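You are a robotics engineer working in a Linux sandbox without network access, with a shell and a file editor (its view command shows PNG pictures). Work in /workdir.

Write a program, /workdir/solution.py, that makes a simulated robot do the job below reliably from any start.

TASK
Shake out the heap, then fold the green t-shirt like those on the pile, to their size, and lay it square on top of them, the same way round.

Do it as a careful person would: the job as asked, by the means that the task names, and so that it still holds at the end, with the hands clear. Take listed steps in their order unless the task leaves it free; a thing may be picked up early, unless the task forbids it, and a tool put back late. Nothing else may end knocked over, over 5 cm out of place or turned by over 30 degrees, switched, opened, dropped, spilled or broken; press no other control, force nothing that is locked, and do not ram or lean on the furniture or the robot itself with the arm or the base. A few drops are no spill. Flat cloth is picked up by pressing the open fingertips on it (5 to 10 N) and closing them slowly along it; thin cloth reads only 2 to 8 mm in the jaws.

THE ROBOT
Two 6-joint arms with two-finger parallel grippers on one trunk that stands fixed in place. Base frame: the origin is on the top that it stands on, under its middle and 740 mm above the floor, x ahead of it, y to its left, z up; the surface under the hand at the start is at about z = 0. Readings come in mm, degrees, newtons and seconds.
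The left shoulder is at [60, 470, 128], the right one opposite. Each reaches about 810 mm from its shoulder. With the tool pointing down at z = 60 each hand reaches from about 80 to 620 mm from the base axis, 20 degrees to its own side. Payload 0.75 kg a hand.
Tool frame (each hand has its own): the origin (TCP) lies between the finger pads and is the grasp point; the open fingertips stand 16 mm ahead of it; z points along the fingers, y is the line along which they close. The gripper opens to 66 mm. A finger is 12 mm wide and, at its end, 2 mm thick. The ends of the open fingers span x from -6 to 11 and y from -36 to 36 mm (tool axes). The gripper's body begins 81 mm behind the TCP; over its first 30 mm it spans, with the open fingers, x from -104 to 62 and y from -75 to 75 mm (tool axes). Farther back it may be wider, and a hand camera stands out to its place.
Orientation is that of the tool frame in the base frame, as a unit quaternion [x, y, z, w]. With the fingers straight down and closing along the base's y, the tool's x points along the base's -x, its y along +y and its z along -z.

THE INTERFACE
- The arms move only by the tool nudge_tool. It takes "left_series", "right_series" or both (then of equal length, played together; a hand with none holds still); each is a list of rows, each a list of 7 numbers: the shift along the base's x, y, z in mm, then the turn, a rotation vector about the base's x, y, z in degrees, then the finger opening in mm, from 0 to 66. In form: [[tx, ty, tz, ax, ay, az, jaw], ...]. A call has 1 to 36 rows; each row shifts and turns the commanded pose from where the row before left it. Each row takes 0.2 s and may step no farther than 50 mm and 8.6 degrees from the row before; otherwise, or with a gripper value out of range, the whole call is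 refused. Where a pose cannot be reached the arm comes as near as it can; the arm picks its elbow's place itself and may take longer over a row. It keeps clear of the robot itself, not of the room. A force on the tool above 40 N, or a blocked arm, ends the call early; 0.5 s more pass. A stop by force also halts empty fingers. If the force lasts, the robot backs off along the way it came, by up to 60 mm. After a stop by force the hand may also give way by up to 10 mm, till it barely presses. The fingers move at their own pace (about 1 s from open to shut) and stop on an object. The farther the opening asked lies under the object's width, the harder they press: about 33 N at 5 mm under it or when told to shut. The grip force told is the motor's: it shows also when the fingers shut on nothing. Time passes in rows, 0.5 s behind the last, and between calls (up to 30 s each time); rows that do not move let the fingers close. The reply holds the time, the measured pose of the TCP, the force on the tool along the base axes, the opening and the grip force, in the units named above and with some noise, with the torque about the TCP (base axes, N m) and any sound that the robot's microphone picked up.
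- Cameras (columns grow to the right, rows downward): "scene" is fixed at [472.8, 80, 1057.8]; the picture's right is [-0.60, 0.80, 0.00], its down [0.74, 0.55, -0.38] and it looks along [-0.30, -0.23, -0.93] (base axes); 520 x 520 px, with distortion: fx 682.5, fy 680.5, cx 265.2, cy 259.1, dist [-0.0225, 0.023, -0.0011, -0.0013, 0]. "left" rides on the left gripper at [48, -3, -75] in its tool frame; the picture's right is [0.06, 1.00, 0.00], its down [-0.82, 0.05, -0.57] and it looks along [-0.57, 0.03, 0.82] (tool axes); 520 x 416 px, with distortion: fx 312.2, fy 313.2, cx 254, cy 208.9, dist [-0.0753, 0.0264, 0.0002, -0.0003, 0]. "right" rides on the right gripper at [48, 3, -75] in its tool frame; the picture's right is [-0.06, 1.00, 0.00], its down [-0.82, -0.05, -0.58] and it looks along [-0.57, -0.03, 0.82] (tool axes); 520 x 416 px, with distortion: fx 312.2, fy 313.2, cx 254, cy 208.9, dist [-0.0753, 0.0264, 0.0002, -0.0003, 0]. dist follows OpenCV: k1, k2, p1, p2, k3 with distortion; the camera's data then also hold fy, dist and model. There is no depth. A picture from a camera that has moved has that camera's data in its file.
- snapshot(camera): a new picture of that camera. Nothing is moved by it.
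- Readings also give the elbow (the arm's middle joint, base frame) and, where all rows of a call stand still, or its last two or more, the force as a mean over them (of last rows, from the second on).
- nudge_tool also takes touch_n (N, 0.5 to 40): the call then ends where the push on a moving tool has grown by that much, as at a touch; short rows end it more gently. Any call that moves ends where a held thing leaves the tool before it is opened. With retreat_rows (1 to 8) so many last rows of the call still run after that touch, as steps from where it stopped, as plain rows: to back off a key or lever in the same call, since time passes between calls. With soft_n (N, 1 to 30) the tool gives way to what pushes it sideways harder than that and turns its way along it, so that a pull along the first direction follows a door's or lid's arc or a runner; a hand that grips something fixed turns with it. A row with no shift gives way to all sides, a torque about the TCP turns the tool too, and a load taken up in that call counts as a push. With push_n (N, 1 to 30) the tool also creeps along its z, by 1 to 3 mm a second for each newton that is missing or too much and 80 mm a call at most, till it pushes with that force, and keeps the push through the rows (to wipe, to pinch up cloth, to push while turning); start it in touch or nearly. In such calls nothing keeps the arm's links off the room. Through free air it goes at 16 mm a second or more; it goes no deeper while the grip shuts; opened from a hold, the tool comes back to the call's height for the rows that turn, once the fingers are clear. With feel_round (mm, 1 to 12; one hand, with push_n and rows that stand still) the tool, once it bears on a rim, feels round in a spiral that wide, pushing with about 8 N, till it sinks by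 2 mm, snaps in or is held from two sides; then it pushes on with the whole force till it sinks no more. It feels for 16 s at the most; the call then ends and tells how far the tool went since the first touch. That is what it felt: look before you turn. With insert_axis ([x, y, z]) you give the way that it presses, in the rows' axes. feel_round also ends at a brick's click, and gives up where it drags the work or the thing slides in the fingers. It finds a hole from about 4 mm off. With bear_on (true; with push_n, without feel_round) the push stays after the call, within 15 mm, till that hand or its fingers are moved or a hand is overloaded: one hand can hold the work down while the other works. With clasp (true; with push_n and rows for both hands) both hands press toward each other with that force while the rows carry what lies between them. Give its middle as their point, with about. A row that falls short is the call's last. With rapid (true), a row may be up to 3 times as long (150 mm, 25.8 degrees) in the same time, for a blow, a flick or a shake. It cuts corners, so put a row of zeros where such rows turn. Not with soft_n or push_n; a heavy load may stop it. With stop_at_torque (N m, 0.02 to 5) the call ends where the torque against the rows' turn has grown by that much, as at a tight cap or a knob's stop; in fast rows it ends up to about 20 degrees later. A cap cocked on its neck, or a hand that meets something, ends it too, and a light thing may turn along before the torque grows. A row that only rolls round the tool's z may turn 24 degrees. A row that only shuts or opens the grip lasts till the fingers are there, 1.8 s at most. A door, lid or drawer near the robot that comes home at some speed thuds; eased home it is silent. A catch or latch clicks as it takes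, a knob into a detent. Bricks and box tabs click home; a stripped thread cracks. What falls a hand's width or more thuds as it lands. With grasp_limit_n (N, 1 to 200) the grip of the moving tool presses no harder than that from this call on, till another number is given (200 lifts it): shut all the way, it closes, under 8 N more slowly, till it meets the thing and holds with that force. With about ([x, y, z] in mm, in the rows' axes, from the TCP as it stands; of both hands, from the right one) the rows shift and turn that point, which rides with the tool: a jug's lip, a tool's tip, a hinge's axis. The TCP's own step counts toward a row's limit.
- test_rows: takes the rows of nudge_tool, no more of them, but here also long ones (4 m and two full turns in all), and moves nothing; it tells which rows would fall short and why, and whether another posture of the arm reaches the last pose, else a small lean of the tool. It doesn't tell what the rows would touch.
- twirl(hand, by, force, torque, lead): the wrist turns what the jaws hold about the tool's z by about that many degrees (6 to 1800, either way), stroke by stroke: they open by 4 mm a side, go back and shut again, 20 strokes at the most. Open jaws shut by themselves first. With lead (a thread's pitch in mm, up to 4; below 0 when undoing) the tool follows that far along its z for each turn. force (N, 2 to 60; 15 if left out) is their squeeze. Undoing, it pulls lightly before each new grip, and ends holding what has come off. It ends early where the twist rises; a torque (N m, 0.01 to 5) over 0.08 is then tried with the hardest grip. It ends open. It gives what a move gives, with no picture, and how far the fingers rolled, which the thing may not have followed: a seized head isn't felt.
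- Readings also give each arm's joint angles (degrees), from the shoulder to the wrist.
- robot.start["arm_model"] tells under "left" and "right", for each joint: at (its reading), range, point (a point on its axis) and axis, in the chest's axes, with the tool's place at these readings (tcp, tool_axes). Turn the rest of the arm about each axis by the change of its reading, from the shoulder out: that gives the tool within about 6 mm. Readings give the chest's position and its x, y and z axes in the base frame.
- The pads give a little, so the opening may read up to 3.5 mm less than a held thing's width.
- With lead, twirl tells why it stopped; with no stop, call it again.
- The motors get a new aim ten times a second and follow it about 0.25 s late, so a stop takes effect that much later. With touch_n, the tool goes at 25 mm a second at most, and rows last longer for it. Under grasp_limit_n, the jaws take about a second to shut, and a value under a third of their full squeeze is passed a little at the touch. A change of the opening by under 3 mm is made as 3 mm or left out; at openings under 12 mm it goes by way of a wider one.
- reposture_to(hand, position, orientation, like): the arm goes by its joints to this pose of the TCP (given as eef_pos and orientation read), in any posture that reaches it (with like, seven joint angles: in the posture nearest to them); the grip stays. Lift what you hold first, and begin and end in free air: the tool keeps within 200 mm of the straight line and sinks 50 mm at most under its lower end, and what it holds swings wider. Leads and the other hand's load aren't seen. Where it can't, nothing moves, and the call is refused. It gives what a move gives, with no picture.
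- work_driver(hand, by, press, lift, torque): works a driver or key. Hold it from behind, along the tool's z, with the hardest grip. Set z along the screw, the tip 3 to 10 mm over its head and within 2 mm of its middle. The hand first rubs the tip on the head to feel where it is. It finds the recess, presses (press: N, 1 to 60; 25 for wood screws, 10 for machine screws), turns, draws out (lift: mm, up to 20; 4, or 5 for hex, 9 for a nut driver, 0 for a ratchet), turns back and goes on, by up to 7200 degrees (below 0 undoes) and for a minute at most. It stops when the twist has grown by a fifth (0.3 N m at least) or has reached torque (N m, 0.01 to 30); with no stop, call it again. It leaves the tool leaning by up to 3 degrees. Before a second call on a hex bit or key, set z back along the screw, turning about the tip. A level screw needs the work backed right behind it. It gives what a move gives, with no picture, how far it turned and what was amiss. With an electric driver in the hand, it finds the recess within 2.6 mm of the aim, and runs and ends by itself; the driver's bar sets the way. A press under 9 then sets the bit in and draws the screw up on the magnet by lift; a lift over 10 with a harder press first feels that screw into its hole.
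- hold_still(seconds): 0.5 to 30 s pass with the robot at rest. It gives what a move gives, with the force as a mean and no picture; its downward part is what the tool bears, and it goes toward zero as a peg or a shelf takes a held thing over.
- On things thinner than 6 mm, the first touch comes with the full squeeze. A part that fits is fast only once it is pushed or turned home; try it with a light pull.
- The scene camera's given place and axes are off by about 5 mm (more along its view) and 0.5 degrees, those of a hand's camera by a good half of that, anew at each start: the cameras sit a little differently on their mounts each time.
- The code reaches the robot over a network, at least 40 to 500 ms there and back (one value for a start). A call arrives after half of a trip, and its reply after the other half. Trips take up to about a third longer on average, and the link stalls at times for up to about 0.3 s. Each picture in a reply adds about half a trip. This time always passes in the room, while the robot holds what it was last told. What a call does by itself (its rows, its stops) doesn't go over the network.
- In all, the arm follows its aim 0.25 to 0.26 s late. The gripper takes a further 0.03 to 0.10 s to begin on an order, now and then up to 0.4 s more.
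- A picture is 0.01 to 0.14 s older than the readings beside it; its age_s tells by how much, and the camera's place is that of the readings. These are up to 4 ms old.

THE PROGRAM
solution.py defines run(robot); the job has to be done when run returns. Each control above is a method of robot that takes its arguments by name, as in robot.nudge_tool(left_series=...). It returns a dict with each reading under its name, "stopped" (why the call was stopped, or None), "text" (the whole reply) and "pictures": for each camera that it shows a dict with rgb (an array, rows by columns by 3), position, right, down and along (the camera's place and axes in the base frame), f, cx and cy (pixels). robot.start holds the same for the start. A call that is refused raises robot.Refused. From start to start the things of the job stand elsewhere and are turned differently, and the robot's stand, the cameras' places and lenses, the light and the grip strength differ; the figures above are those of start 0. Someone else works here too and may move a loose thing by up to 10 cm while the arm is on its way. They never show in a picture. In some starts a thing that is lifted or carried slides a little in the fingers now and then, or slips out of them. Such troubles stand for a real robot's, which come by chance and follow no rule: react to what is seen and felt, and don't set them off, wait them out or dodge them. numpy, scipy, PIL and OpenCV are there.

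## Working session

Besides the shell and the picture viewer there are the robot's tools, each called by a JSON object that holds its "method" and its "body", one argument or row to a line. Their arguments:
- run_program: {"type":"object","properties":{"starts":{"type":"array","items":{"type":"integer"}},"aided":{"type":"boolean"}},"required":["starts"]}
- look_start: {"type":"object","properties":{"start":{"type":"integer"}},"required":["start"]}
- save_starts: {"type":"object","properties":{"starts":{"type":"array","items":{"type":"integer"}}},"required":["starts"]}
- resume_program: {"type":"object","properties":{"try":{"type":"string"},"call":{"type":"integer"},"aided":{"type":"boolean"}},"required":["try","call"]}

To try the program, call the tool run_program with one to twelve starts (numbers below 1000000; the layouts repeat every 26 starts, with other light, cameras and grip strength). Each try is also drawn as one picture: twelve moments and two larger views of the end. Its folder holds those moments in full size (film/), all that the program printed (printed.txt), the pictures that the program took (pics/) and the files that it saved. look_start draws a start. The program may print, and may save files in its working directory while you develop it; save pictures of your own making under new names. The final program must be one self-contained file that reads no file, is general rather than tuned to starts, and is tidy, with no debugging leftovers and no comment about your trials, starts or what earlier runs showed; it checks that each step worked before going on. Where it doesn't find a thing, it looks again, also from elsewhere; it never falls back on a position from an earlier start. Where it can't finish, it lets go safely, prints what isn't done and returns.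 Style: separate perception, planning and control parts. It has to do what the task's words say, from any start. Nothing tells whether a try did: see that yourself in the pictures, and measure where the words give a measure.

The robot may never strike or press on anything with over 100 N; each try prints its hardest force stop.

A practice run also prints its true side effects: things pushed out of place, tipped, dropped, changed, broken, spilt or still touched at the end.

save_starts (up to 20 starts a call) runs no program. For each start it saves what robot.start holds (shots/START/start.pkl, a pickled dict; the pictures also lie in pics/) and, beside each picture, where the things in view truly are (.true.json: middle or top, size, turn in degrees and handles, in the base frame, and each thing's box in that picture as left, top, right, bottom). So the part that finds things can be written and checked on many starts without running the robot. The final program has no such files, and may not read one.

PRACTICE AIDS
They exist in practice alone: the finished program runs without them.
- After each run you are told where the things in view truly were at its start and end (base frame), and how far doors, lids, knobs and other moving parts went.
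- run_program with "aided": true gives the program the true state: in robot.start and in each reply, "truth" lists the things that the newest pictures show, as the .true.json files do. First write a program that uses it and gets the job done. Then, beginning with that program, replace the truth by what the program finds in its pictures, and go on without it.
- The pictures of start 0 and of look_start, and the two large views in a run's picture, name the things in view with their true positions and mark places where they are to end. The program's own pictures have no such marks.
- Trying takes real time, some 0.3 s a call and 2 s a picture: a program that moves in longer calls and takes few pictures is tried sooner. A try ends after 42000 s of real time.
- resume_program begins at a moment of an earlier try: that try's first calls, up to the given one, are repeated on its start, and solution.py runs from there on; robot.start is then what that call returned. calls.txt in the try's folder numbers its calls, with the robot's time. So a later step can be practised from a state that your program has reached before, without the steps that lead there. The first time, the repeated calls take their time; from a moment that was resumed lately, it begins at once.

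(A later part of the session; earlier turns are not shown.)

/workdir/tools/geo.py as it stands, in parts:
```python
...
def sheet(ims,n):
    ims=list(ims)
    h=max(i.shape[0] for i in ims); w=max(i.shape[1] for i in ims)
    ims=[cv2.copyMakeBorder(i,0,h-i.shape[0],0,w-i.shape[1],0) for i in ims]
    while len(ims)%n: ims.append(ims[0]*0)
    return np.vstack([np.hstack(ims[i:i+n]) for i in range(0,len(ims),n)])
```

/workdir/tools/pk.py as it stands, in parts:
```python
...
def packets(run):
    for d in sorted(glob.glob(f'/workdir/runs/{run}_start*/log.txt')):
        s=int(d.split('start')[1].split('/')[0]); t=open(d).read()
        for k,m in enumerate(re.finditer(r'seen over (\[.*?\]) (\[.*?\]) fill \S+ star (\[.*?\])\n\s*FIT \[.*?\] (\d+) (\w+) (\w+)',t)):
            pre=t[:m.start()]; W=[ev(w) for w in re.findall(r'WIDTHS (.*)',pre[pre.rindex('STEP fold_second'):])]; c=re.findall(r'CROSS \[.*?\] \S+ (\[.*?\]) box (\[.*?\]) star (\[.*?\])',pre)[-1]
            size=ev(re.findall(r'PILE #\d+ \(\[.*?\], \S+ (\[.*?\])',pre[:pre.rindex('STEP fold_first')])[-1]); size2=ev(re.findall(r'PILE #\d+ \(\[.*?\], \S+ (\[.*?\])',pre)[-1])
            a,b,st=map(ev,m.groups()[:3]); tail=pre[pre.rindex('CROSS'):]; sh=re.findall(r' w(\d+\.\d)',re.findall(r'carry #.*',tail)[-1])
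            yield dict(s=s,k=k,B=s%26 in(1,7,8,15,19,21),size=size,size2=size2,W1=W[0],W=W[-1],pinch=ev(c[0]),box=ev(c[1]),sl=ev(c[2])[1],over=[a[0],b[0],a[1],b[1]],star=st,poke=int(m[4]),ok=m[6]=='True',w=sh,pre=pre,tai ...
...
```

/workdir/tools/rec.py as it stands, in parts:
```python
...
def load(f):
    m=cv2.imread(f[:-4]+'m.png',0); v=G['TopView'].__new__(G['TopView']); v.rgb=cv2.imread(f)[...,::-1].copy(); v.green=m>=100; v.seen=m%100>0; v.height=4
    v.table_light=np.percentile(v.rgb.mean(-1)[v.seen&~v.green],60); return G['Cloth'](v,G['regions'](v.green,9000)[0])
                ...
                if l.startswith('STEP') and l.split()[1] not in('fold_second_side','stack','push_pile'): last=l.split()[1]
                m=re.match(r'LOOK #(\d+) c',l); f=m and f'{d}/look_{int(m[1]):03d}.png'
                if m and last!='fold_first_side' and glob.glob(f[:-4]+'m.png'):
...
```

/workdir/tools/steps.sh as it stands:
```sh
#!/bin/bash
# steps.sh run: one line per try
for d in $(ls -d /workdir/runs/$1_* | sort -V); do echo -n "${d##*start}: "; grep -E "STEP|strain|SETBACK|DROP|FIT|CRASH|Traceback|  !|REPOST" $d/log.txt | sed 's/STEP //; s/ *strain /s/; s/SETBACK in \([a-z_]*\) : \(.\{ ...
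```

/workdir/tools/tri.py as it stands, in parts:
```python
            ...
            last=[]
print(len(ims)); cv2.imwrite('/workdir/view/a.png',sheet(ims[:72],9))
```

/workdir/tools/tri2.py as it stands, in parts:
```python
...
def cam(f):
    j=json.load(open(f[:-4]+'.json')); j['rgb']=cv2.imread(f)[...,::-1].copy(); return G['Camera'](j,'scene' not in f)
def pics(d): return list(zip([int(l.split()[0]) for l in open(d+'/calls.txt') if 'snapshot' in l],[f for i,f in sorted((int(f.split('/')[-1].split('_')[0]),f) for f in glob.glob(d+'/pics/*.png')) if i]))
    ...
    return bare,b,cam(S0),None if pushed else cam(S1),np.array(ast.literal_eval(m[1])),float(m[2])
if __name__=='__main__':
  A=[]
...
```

{"method": "run_program", "body": {
  "starts": [267073,280496,202301,280793,246870,251530,263030,228577,297938,205402,227791,238365],
  "aided": false
}}

```text
start 267073: the program ran to its end; ended at 444 s after 206 calls; force stops 0; side effects: none; picture: runs/037_start267073/film.png
truly, at the start (base frame, mm): green t-shirt middle [160.0, 97.0, 32.0], its own corners (two of the hem, then the upper outer ends) [[81.0, 105.0, 1.0], [154.0, 101.0, 1.0], [193.0, -8.0, 1.0], [118.0, 181.0, 1.0]], the middle of its top edge [239.0, 61.0, 5.0], 21% lying open; folded green t-shirt middle [80.0, -240.0, 39.0], turned -100.0 degrees; folded green t-shirt middle [90.0, -241.0, 18.0], turned -103.0 degrees; pile board middle [86.0, -236.0, 4.0], turned -101.0 degrees
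truly, at the end (base frame, mm): green t-shirt middle [329.0, 73.0, 7.0], its own corners (two of the hem, then the upper outer ends) [[208.0, 108.0, 6.0], [431.0, 320.0, 8.0], [155.0, 194.0, 8.0], [445.0, -174.0, 8.0]], the middle of its top edge [230.0, -54.0, 2.0], 60% lying open; folded green t-shirt middle [80.0, -240.0, 39.0], turned -100.0 degrees; folded green t-shirt middle [90.0, -241.0, 18.0], turned -103.0 degrees; pile board middle [86.0, -237.0, 4.0], turned -101.0 degrees
Starting over: the shirt does not lie neatly on the pile
Not done: dev time limit

start 280496: the program ran to its end; ended at 191 s after 99 calls; force stops 0; side effects: none; picture: runs/037_start280496/film.png
truly, at the start (base frame, mm): green t-shirt middle [215.0, 146.0, 32.0], its own corners (two of the hem, then the upper outer ends) [[137.0, 137.0, 1.0], [209.0, 149.0, 1.0], [271.0, 51.0, 1.0], [156.0, 219.0, 1.0]], the middle of its top edge [301.0, 129.0, 5.0], 21% lying open; advent wreath leaflet middle [293.0, -821.0, 93.0], turned -92.0 degrees
truly, at the end (base frame, mm): green t-shirt middle [18.0, -197.0, 65.0], its own corners (two of the hem, then the upper outer ends) [[78.0, -125.0, 63.0], [47.0, -239.0, 53.0], [67.0, -184.0, 51.0], [91.0, -221.0, 60.0]], the middle of its top edge [145.0, -193.0, 51.0], 30% lying open; advent wreath leaflet middle [293.0, -821.0, 93.0], turned -92.0 degrees; folded green t-shirt middle [44.0, -193.0, 18.0], turned -85.0 degrees; pile board middle [37.0, -199.0, 4.0], turned -84.0 degrees

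start 202301: the program ran to its end; ended at 427 s after 177 calls; force stops 0; side effects: none; picture: runs/037_start202301/film.png
truly, at the start (base frame, mm): green t-shirt middle [171.0, 190.0, 32.0], its own corners (two of the hem, then the upper outer ends) [[93.0, 178.0, 1.0], [164.0, 193.0, 1.0], [230.0, 97.0, 1.0], [109.0, 262.0, 1.0]], the middle of its top edge [257.0, 176.0, 5.0], 20% lying open; advent wreath leaflet middle [301.0, -812.0, 93.0], turned -87.0 degrees; folded green t-shirt middle [53.0, -236.0, 39.0], turned -81.0 degrees
truly, at the end (base frame, mm): green t-shirt middle [364.0, 1.0, 8.0], its own corners (two of the hem, then the upper outer ends) [[231.0, 107.0, 2.0], [433.0, 274.0, 11.0], [208.0, 56.0, 10.0], [364.0, -210.0, 4.0]], the middle of its top edge [348.0, -162.0, 8.0], 52% lying open; folded green t-shirt middle [53.0, -236.0, 39.0], turned -81.0 degrees; folded green t-shirt middle [64.0, -228.0, 18.0], turned -84.0 degrees; pile board middle [57.0, -231.0, 4.0], turned -83.0 degrees; advent wreath leaflet middle [301.0, -812.0, 93.0], turned -87.0 degrees
Starting over: the shirt does not lie neatly on the pile
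Not done: dev time limit

start 280793: the program ran to its end; ended at 454 s after 216 calls; force stops 0; side effects: none; picture: runs/037_start280793/film.png
truly, at the start (base frame, mm): green t-shirt middle [187.0, 160.0, 32.0], its own corners (two of the hem, then the upper outer ends) [[113.0, 132.0, 1.0], [179.0, 162.0, 1.0], [264.0, 81.0, 1.0], [111.0, 217.0, 1.0]], the middle of its top edge [274.0, 164.0, 5.0], 21% lying open; folded green t-shirt middle [133.0, -251.0, 39.0], turned -91.0 degrees; folded green t-shirt middle [143.0, -254.0, 18.0], turned -94.0 degrees; pile board middle [138.0, -247.0, 4.0], turned -93.0 degrees; advent wreath leaflet middle [419.0, -776.0, 93.0], turned -83.0 degrees
truly, at the end (base frame, mm): green t-shirt middle [268.0, 67.0, 7.0], its own corners (two of the hem, then the upper outer ends) [[327.0, 120.0, 2.0], [152.0, 321.0, 2.0], [462.0, 183.0, 3.0], [185.0, -111.0, 30.0]], the middle of its top edge [388.0, -64.0, 2.0], 71% lying open; folded green t-shirt middle [132.0, -252.0, 39.0], turned -91.0 degrees; folded green t-shirt middle [143.0, -254.0, 18.0], turned -94.0 degrees; pile board middle [138.0, -247.0, 4.0], turned -93.0 degrees; advent wreath leaflet middle [419.0, -776.0, 93.0], turned -83.0 degrees
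Starting over: the shirt does not lie neatly on the pile
Not done: dev time limit

start 246870: the program ran to its end; ended at 285 s after 133 calls; force stops 0; side effects: none; picture: runs/037_start246870/film.png
truly, at the start (base frame, mm): green t-shirt middle [253.0, -191.0, 32.0], its own corners (two of the hem, then the upper outer ends) [[330.0, -173.0, 1.0], [260.0, -194.0, 1.0], [187.0, -102.0, 1.0], [320.0, -257.0, 1.0]], the middle of its top edge [167.0, -183.0, 5.0], 20% lying open; folded green t-shirt middle [375.0, 288.0, 39.0], turned 100.0 degrees; folded green t-shirt middle [364.0, 276.0, 18.0], turned 98.0 degrees; pile board middle [370.0, 282.0, 4.0], turned 99.0 degrees
truly, at the end (base frame, mm): green t-shirt middle [397.0, 300.0, 67.0], its own corners (two of the hem, then the upper outer ends) [[329.0, 223.0, 53.0], [317.0, 323.0, 54.0], [339.0, 267.0, 61.0], [356.0, 330.0, 81.0]], the middle of its top edge [294.0, 277.0, 51.0], 26% lying open; folded green t-shirt middle [374.0, 294.0, 39.0], turned 101.0 degrees; folded green t-shirt middle [364.0, 282.0, 18.0], turned 98.0 degrees; pile board middle [370.0, 289.0, 4.0], turned 99.0 degrees

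start 251530: the program ran to its end; ended at 476 s after 232 calls; force stops 0; side effects: none; picture: runs/037_start251530/film.png
truly, at the start (base frame, mm): green t-shirt middle [230.0, -170.0, 32.0], its own corners (two of the hem, then the upper outer ends) [[309.0, -176.0, 1.0], [237.0, -175.0, 1.0], [195.0, -66.0, 1.0], [274.0, -254.0, 1.0]], the middle of its top edge [150.0, -136.0, 5.0], 21% lying open; folded green t-shirt middle [288.0, 268.0, 39.0], turned 112.0 degrees; folded green t-shirt middle [280.0, 257.0, 18.0], turned 109.0 degrees; pile board middle [285.0, 261.0, 4.0], turned 110.0 degrees
truly, at the end (base frame, mm): green t-shirt middle [242.0, -232.0, 14.0], its own corners (two of the hem, then the upper outer ends) [[331.0, -29.0, 6.0], [289.0, -86.0, 2.0], [141.0, -259.0, 7.0], [278.0, -217.0, 45.0]], the middle of its top edge [247.0, -427.0, 38.0], 39% lying open; folded green t-shirt middle [287.0, 270.0, 39.0], turned 111.0 degrees; folded green t-shirt middle [278.0, 259.0, 18.0], turned 108.0 degrees; pile board middle [284.0, 264.0, 4.0], turned 110.0 degrees
Starting over: the shirt does not lie neatly on the pile
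Not done: dev time limit

start 263030: the program ran to its end; ended at 228 s after 119 calls; force stops 0; side effects: none; picture: runs/037_start263030/film.png
truly, at the start (base frame, mm): green t-shirt middle [297.0, -177.0, 32.0], its own corners (two of the hem, then the upper outer ends) [[371.0, -205.0, 1.0], [302.0, -183.0, 1.0], [292.0, -67.0, 1.0], [316.0, -270.0, 1.0]], the middle of its top edge [230.0, -122.0, 5.0], 21% lying open; folded green t-shirt middle [329.0, 338.0, 39.0], turned 113.0 degrees; folded green t-shirt middle [322.0, 331.0, 18.0], turned 111.0 degrees; pile board middle [326.0, 332.0, 4.0], turned 112.0 degrees
truly, at the end (base frame, mm): green t-shirt middle [338.0, 349.0, 67.0], its own corners (two of the hem, then the upper outer ends) [[281.0, 294.0, 55.0], [289.0, 351.0, 51.0], [323.0, 345.0, 59.0], [280.0, 357.0, 81.0]], the middle of its top edge [224.0, 321.0, 59.0], 28% lying open; folded green t-shirt middle [328.0, 335.0, 39.0], turned 109.0 degrees; folded green t-shirt middle [318.0, 335.0, 18.0], turned 108.0 degrees; pile board middle [323.0, 338.0, 4.0], turned 109.0 degrees

start 228577: the program ran to its end; ended at 263 s after 134 calls; force stops 0; side effects: none; picture: runs/037_start228577/film.png
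truly, at the start (base frame, mm): green t-shirt middle [201.0, -49.0, 32.0], its own corners (two of the hem, then the upper outer ends) [[278.0, -31.0, 1.0], [208.0, -51.0, 1.0], [136.0, 40.0, 1.0], [268.0, -116.0, 1.0]], the middle of its top edge [114.0, -40.0, 5.0], 20% lying open; folded green t-shirt middle [329.0, 367.0, 39.0], turned 75.0 degrees; folded green t-shirt middle [320.0, 366.0, 18.0], turned 73.0 degrees; pile board middle [323.0, 364.0, 4.0], turned 74.0 degrees
truly, at the end (base frame, mm): green t-shirt middle [343.0, 361.0, 66.0], its own corners (two of the hem, then the upper outer ends) [[234.0, 329.0, 55.0], [281.0, 426.0, 55.0], [306.0, 365.0, 80.0], [308.0, 407.0, 74.0]], the middle of its top edge [238.0, 384.0, 51.0], 29% lying open; folded green t-shirt middle [326.0, 351.0, 39.0], turned 82.0 degrees; folded green t-shirt middle [316.0, 369.0, 18.0], turned 78.0 degrees; pile board middle [322.0, 367.0, 4.0], turned 80.0 degrees

start 297938: the program ran to its end; ended at 275 s after 139 calls; force stops 0; side effects: none; picture: runs/037_start297938/film.png
truly, at the start (base frame, mm): green t-shirt middle [176.0, -69.0, 32.0], its own corners (two of the hem, then the upper outer ends) [[249.0, -100.0, 1.0], [181.0, -75.0, 1.0], [175.0, 42.0, 1.0], [192.0, -162.0, 1.0]], the middle of its top edge [111.0, -12.0, 5.0], 20% lying open; folded green t-shirt middle [312.0, 275.0, 39.0], turned 109.0 degrees; folded green t-shirt middle [303.0, 267.0, 18.0], turned 106.0 degrees; pile board middle [309.0, 269.0, 4.0], turned 107.0 degrees
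truly, at the end (base frame, mm): green t-shirt middle [330.0, 276.0, 65.0], its own corners (two of the hem, then the upper outer ends) [[273.0, 212.0, 54.0], [242.0, 302.0, 64.0], [306.0, 254.0, 71.0], [273.0, 274.0, 61.0]], the middle of its top edge [225.0, 247.0, 51.0], 28% lying open; folded green t-shirt middle [315.0, 276.0, 39.0], turned 108.0 degrees; folded green t-shirt middle [306.0, 268.0, 18.0], turned 106.0 degrees; pile board middle [311.0, 270.0, 4.0], turned 107.0 degrees

start 205402: the program ran to its end; ended at 922 s after 490 calls; force stops 0; side effects: none; picture: runs/037_start205402/film.png
truly, at the start (base frame, mm): green t-shirt middle [137.0, -160.0, 32.0], its own corners (two of the hem, then the upper outer ends) [[216.0, -148.0, 1.0], [144.0, -163.0, 1.0], [78.0, -67.0, 1.0], [200.0, -231.0, 1.0]], the middle of its top edge [52.0, -146.0, 5.0], 21% lying open; folded green t-shirt middle [293.0, 264.0, 39.0], turned 84.0 degrees; folded green t-shirt middle [283.0, 266.0, 18.0], turned 82.0 degrees; pile board middle [287.0, 260.0, 4.0], turned 83.0 degrees
truly, at the end (base frame, mm): green t-shirt middle [324.0, 279.0, 69.0], its own corners (two of the hem, then the upper outer ends) [[280.0, 254.0, 51.0], [269.0, 338.0, 59.0], [252.0, 283.0, 51.0], [245.0, 271.0, 76.0]], the middle of its top edge [205.0, 308.0, 53.0], 28% lying open; folded green t-shirt middle [292.0, 265.0, 39.0], turned 84.0 degrees; folded green t-shirt middle [283.0, 267.0, 18.0], turned 81.0 degrees; pile board middle [287.0, 261.0, 4.0], turned 83.0 degrees
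Starting over: the shirt does not lie neatly on the pile
Not done: dev time limit

start 227791: the program ran to its end; ended at 297 s after 120 calls; force stops 0; side effects: none; picture: runs/037_start227791/film.png
truly, at the start (base frame, mm): green t-shirt middle [268.0, -141.0, 32.0], its own corners (two of the hem, then the upper outer ends) [[340.0, -175.0, 1.0], [272.0, -148.0, 1.0], [271.0, -31.0, 1.0], [279.0, -235.0, 1.0]], the middle of its top edge [205.0, -82.0, 5.0], 20% lying open; folded green t-shirt middle [319.0, 275.0, 39.0], turned 80.0 degrees; folded green t-shirt middle [309.0, 278.0, 18.0], turned 77.0 degrees; pile board middle [313.0, 271.0, 4.0], turned 78.0 degrees
truly, at the end (base frame, mm): green t-shirt middle [338.0, 273.0, 64.0], its own corners (two of the hem, then the upper outer ends) [[225.0, 226.0, 54.0], [250.0, 386.0, 64.0], [299.0, 261.0, 69.0], [300.0, 308.0, 67.0]], the middle of its top edge [243.0, 284.0, 61.0], 28% lying open; folded green t-shirt middle [319.0, 275.0, 39.0], turned 80.0 degrees; folded green t-shirt middle [309.0, 278.0, 18.0], turned 77.0 degrees; pile board middle [313.0, 271.0, 4.0], turned 78.0 degrees

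start 238365: the program ran to its end; ended at 271 s after 117 calls; force stops 0; side effects: none; picture: runs/037_start238365/film.png
truly, at the start (base frame, mm): green t-shirt middle [210.0, -136.0, 32.0], its own corners (two of the hem, then the upper outer ends) [[289.0, -142.0, 1.0], [216.0, -141.0, 1.0], [174.0, -32.0, 1.0], [254.0, -220.0, 1.0]], the middle of its top edge [129.0, -103.0, 5.0], 21% lying open; folded green t-shirt middle [278.0, 294.0, 39.0], turned 81.0 degrees; folded green t-shirt middle [268.0, 296.0, 18.0], turned 78.0 degrees; pile board middle [272.0, 291.0, 4.0], turned 80.0 degrees
truly, at the end (base frame, mm): green t-shirt middle [288.0, 287.0, 67.0], its own corners (two of the hem, then the upper outer ends) [[205.0, 234.0, 58.0], [234.0, 338.0, 65.0], [263.0, 290.0, 72.0], [228.0, 305.0, 76.0]], the middle of its top edge [174.0, 314.0, 51.0], 29% lying open; folded green t-shirt middle [268.0, 296.0, 18.0], turned 78.0 degrees; pile board middle [272.0, 291.0, 4.0], turned 80.0 degrees
```

```bash
cd /workdir/tools; export OMP_NUM_THREADS=1; ./steps.sh 037; python pk.py 037; python fit2.py 037; python wid.py 037
```

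```text
202301: S F1 s4 s5 F2 stack   FIT [5, 5] 14 True False !check_pile(the shirt does not lie neatl)  OFF D C short14 C C 

205402: S S F1 s3 s10 F2 stack   FIT [-8, -3] 9 True False !check_pile(the shirt does not lie neatl)  D short0 !pinch(the fingers did not get the )  D short0 !pinch(the fingers did not get the )  D short0 !pinch(the fingers did not get the )  D short0 !pinch(the fingers did not get the )  D !pinch(the fingers did not get the )  short0 D short0 short0 !pinch(the fingers did not get the )  D short0 !pinch(the fingers did not get the )  D short0 !pinch(the fingers did not get the )  short0 D short0 !pinch(the fingers did not get the )  D short0 !pinch(the fingers did not get the )  D !pinch(the fingers did not get the )  D 

227791: S F1 s-5 s61 s56 s3 F2 stack   FIT [-2, -1] 10 True True 

228577: S F1 s4 s8 F2 stack push_pile   FIT [-3, -5] 10 True True push_pile 

238365: S F1 s-1 s6 F2 stack   FIT [0, 0] 12 True True 

246870: S F1 s-3 s75 s10 F2 stack push_pile   FIT [-4, -2] 8 True True push_pile 

251530: S F1 s-2 s6 F2 stack push_pile   FIT [-5, -5] 13 True False !check_pile(the shirt does not lie neatl)  D !pinch(the fingers did not get the )  OFF D D D push_pile 

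263030: S F1 s-1 s2 F2 stack push_pile   FIT [-1, -2] 9 True True push_pile 

267073: S F1 s0 s-0 F2 stack   FIT [-1, 0] 11 True False !check_pile(the shirt does not lie neatl)  OFF D C C C C S 

280496: S F1 s2 s6 F2 stack   FIT [-1, 0] 8 True True 

280793: S S F1 s-6 s1 F2 stack   FIT [2, -1] 14 True False !check_pile(the shirt does not lie neatl)  OFF D C C C C 

297938: S F1 s4 s10 F2 stack push_pile   FIT [-3, 6] 12 True True push_pile 

205402/1 A 2 [220,187] [225,187] [182,176,172,172,172] [41,-59] 8 [6.0,4.1] [-4,28,-2,9] [33,-11] 9 NO
227791/1 A 5 [217,181] [221,183] [174,172,172,172,168] [57,-43] -9 [5.9,4.5] [-5,8,9,14] [9,8] 10 ok
228577/1 A 11 [216,180] [218,189] [183,183,179,179,185] [61,-42] -15 [6.5,6.8] [-4,8,-5,16] [31,-3] 10 ok
238365/1 A 23 [226,186] [224,187] [180,174,174,176,182] [48,-52] -1 [5.9,5.1] [3,5,12,10] [44,-8] 12 ok
246870/1 A 0 [213,177] [218,179] [166,154,152,150,154] [51,-49] 1 [5.8,6.1] [-8,14,4,10] [19,3] 8 ok
251530/1 A 6 [220,185] [220,182] [186,182,182,178,178] [58,-42] -13 [5.3,4.9] [1,19,17,33] [23,25] 13 NO
263030/1 A 14 [220,183] [218,179] [182,178,176,174,178] [45,-55] 3 [6.5,4.9] [-1,3,1,8] [35,-14] 9 ok
297938/1 A 4 [221,187] [223,183] [172,166,168,174,176] [47,-53] 1 [5.6,6.7] [-3,9,20,0] [33,1] 12 ok
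202301/1 B 21 [223,182] [220,182] [176,172,168,166,172] [50,-50] -5 [5.9,3.5] [21,3,22,5] [47,16] 14 NO
267073/1 B 1 [223,188] [226,189] [176,176,178,188,202] [55,-45] -8 [6.5,5.0] [14,18,8,9] [55,0] 11 NO
280496/1 B 8 [219,181] [220,180] [168,166,170,174,184] [53,-47] -8 [4.5,5.9] [8,10,9,8] [43,-1] 8 ok
280793/1 B 19 [218,178] [218,178] [166,160,168,174,190] [54,-46] -9 [6.2,5.3] [12,6,14,16] [40,-7] 14 NO
246870/1 0 up 2 ax 0 ax0 -0 bx 1 L 6 W 13 fill 88 foot 279 True
263030/1 14 up -2 ax -3 ax0 -1 bx 1 L 2 W 8 fill 90 foot 217 True
251530/1 6 up 5 ax 3 ax0 0 bx 6 L 25 W 44 fill 82 foot 185 False
227791/1 5 up -4 ax -2 ax0 0 bx 0 L 3 W 24 fill 87 foot 209 True
297938/1 4 up 1 ax -3 ax0 0 bx 1 L 6 W 20 fill 85 foot 219 True
280496/1 8 up -1 ax -3 ax0 0 bx -3 L 16 W 16 fill 88 foot 179 True
205402/1 2 up -3 ax -5 ax0 -0 bx -2 L 24 W 4 fill 88 foot 176 False
238365/1 23 up -2 ax -5 ax0 -1 bx 1 L 7 W 22 fill 85 foot 151 True
267073/1 1 up -7 ax -5 ax0 -0 bx -3 L 29 W 13 fill 87 foot 128 False
280793/1 19 up -6 ax -7 ax0 -1 bx -3 L 19 W 29 fill 85 foot 132 False
228577/1 11 up -2 ax -2 ax0 4 bx -3 L -0 W 14 fill 88 foot 204 True
202301/1 21 up 9 ax 8 ax0 1 bx 1 L 22 W 27 fill 85 foot 142 False
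037 202301 [182   0   0  44 -62  72 122  82  73  75  77 176 170 176 172 168 166 172]
037 205402 [187   1   0  41 -64  79 148  90  75  81  85 185 177 182 176 172 172 172]
037 227791 [181   0   1  38 -66  49 166  74  84  96  88 170 184 174 172 172 172 168]
037 228577 [180   0   0  56 -50  70 161  87  96 104 100 178 189 183 183 179 179 185]
037 238365 [186   0   0  50 -56  80 163 102  86  85  88 193 180 180 174 174 176 182]
037 246870 [177   0   1  47 -59  74 148  76  88  92  74 168 178 166 154 152 150 154]
037 251530 [185   0   0  48 -54  75 161  91  87  92  98 185 184 186 182 182 178 178]
037 263030 [183   0   0  41 -58  66 141  90  74  76  79 182 171 182 178 176 176 178]
037 267073 [188   0   0  46 -61  72 206  76  96  97 112 176 189 176 176 178 188 202]
037 280496 [181   0   0  47 -60  72 134  84  84  84  94 177 175 168 166 170 174 184]
037 280793 [178   1   0  38 -65  80 136  82  88  98 110 174 183 166 160 168 174 190]
037 297938 [187   0   0  25 -73  63 141  81  81  85  82 179 180 172 166 170 174 178]
size redo loosen tipL tipR tipX hemback | hem star neck neck2 | lineH lineS | W
[182.9   0.2   0.2  43.6 -60.6  70.9 152.2  84.5  84.3  88.6  90.7 178.5 180.  175.9 171.6 171.8 173.2 178.6]
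[ 3.5  0.4  0.4  7.3  5.8  8.3 20.8  7.7  7.3  8.8 11.9  6.5  5.9  6.6  8.3  7.3  8.6 11.4]
[-0.29  0.05  0.26  0.28  0.25 -0.07  0.57 -0.32  0.91  1.    0.68 -0.37  0.93 -0.12  0.    0.13  0.23  0.3 ]
[ 0.38  0.09 -0.69  0.12  0.12  0.24  0.44  0.15  0.46  0.3   0.83  0.25  0.46  0.13  0.36  0.64  0.88  1.  ]
```

View /workdir/view/b.png

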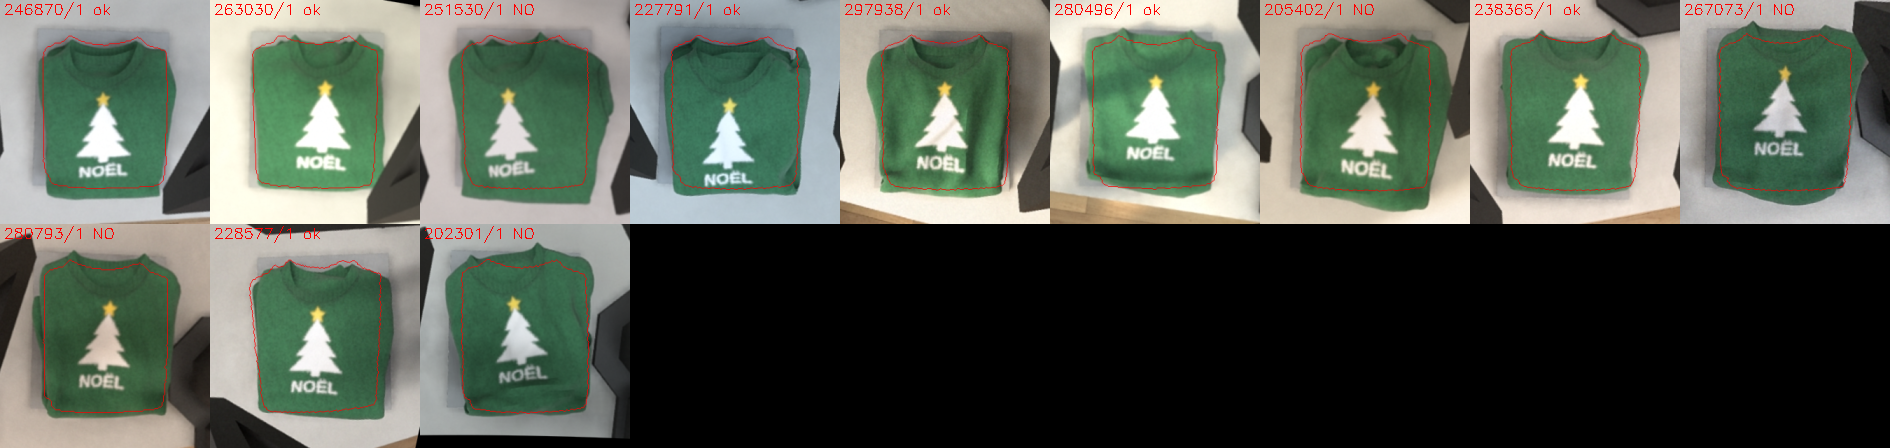

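```bash
cd /workdir/runs/037_start205402; grep -n "LOOK" log.txt | sed -n 5,9p; awk '/STEP check_pile/{f=1} f' log.txt | sed -n 5,32p | cut -c1-190
```

```text
81:LOOK #96 centre [234, -93] area 73504 print 4828 star [232, -236] diag 456
134:LOOK #149 centre [502, 228] area 12220 print 912 star None diag 226
168:LOOK #179 centre [503, 230] area 12312 print 916 star None diag 226
204:LOOK #208 centre [503, 230] area 12612 print 976 star None diag 228
240:LOOK #239 centre [503, 228] area 12588 print 904 star None diag 224
SETBACK in check_pile : the shirt does not lie neatly on the pile
STEP recover
  register #145 [287, -23, 291] None agree 0.00 cpu 0.0
  register #147 [105, -244, 297] None agree 0.00 cpu 0.0
  register #149 [155, 263, 297] [0, 0, 0] agree 0.00 cpu 0.0
LOOK #149 centre [502, 228] area 12220 print 912 star None diag 226
STEP drag_by_corner
  plan cost inf cpu 0.0
  plan cost inf cpu 0.0
  plan cost inf cpu 0.0
  plan cost inf cpu 0.0
  plan cost inf cpu 0.0
  plan cost 86.2 cpu 0.9 ('r', [480, 116, 50, 0, 44], [260, -410, 65, 12, 11])
  plan cost inf cpu 0.0
  plan cost inf cpu 0.0
  plan cost inf cpu 0.0
  plan cost inf cpu 0.0
  plan cost inf cpu 0.0
    blocked right 2 [474, 167, 0] -1
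  plan cost 10126.5 cpu 0.8 ('r', [474, 167, -6, 48, 22], [260, -410, 54, 12, 11])
  offset #152 [480, 116] [8, 3] exp [8, 3] agree 0.00 
settle #155 t312.1 w2432 | r [472,108,11] c[466,110,8,50,0,44] F[0,-1,11] w37.7
press #156 t313.2 w2434 | r [472,108,11] c[466,110,8,50,0,44] F[-1,-4,10] w37.7
  shut #157 t314.7 w2437 | r [480,103,11] c[466,110,8,50,0,44] F[0,-4,8] w0.0/26
     ! right hand out of reach, approached as far as the arm can: row 1 (row 1: the arm can't take that pose from this posture; short by 0.0 mm and 3.0 degrees)
settle #159 t318.7 w2442 | r [475,112,11] c[474,112,8,50,0,44] F[-7,-10,10] w37.9
press #160 t319.8 w2444 | r [475,112,11] c[474,112,8,50,0,44] F[-8,-13,10] w37.9
  shut #161 t321.3 w2446 | r [481,109,11] c[474,112,8,50,0,44] F[2,0,8] w0.0/26
```

```bash
cd /workdir/tools; export OMP_NUM_THREADS=1; cat > hov.py <<'E'
"""hov.py runs: hand pictures before the cross fold's pinches"""
import sys,re,ast,cv2,numpy as np
from rec import G,load
from pk import packets
from tri2 import pics,cam
from geo import sheet
ev=ast.literal_eval
def hovers(p):
    P=dict(pics(p['d'])); k=int(re.findall(r'LOOK #(\d+) c',p['pre'])[-1]); c=load(f"{p['d']}/look_{k:03d}.png"); c.view.height=10; out=[]
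    for n,f,o,e,g in re.findall(r'offset #(\d+) (\[.*?\]) (\[.*?\]) exp (\[.*?\]) agree (\S+)',p['tail']): out.append((cam(P[int(n)]),np.array(ev(f)),np.array(ev(o if float(g)>.55 else e)),np.array(ev(e)),P[int(n)].split('_')[-1][0]))
    return c,out
if __name__=='__main__':
  ims=[]
  for p in [p for r in sys.argv[1:] for p in packets(r)]:
    for c,f,o,e,h in hovers(p)[1]:
        im=cv2.resize(c.rgb[...,::-1],None,fx=.45,fy=.45,interpolation=cv2.INTER_AREA); cv2.putText(im,f"{p['s']} {h} {'AB'[p['B']]}",(3,14),0,.5,(0,0,255),1); ims.append(im)
  cv2.imwrite('/workdir/view/a.png',sheet(ims,8))
E
python hov.py 037
```

```text
(no output)
```

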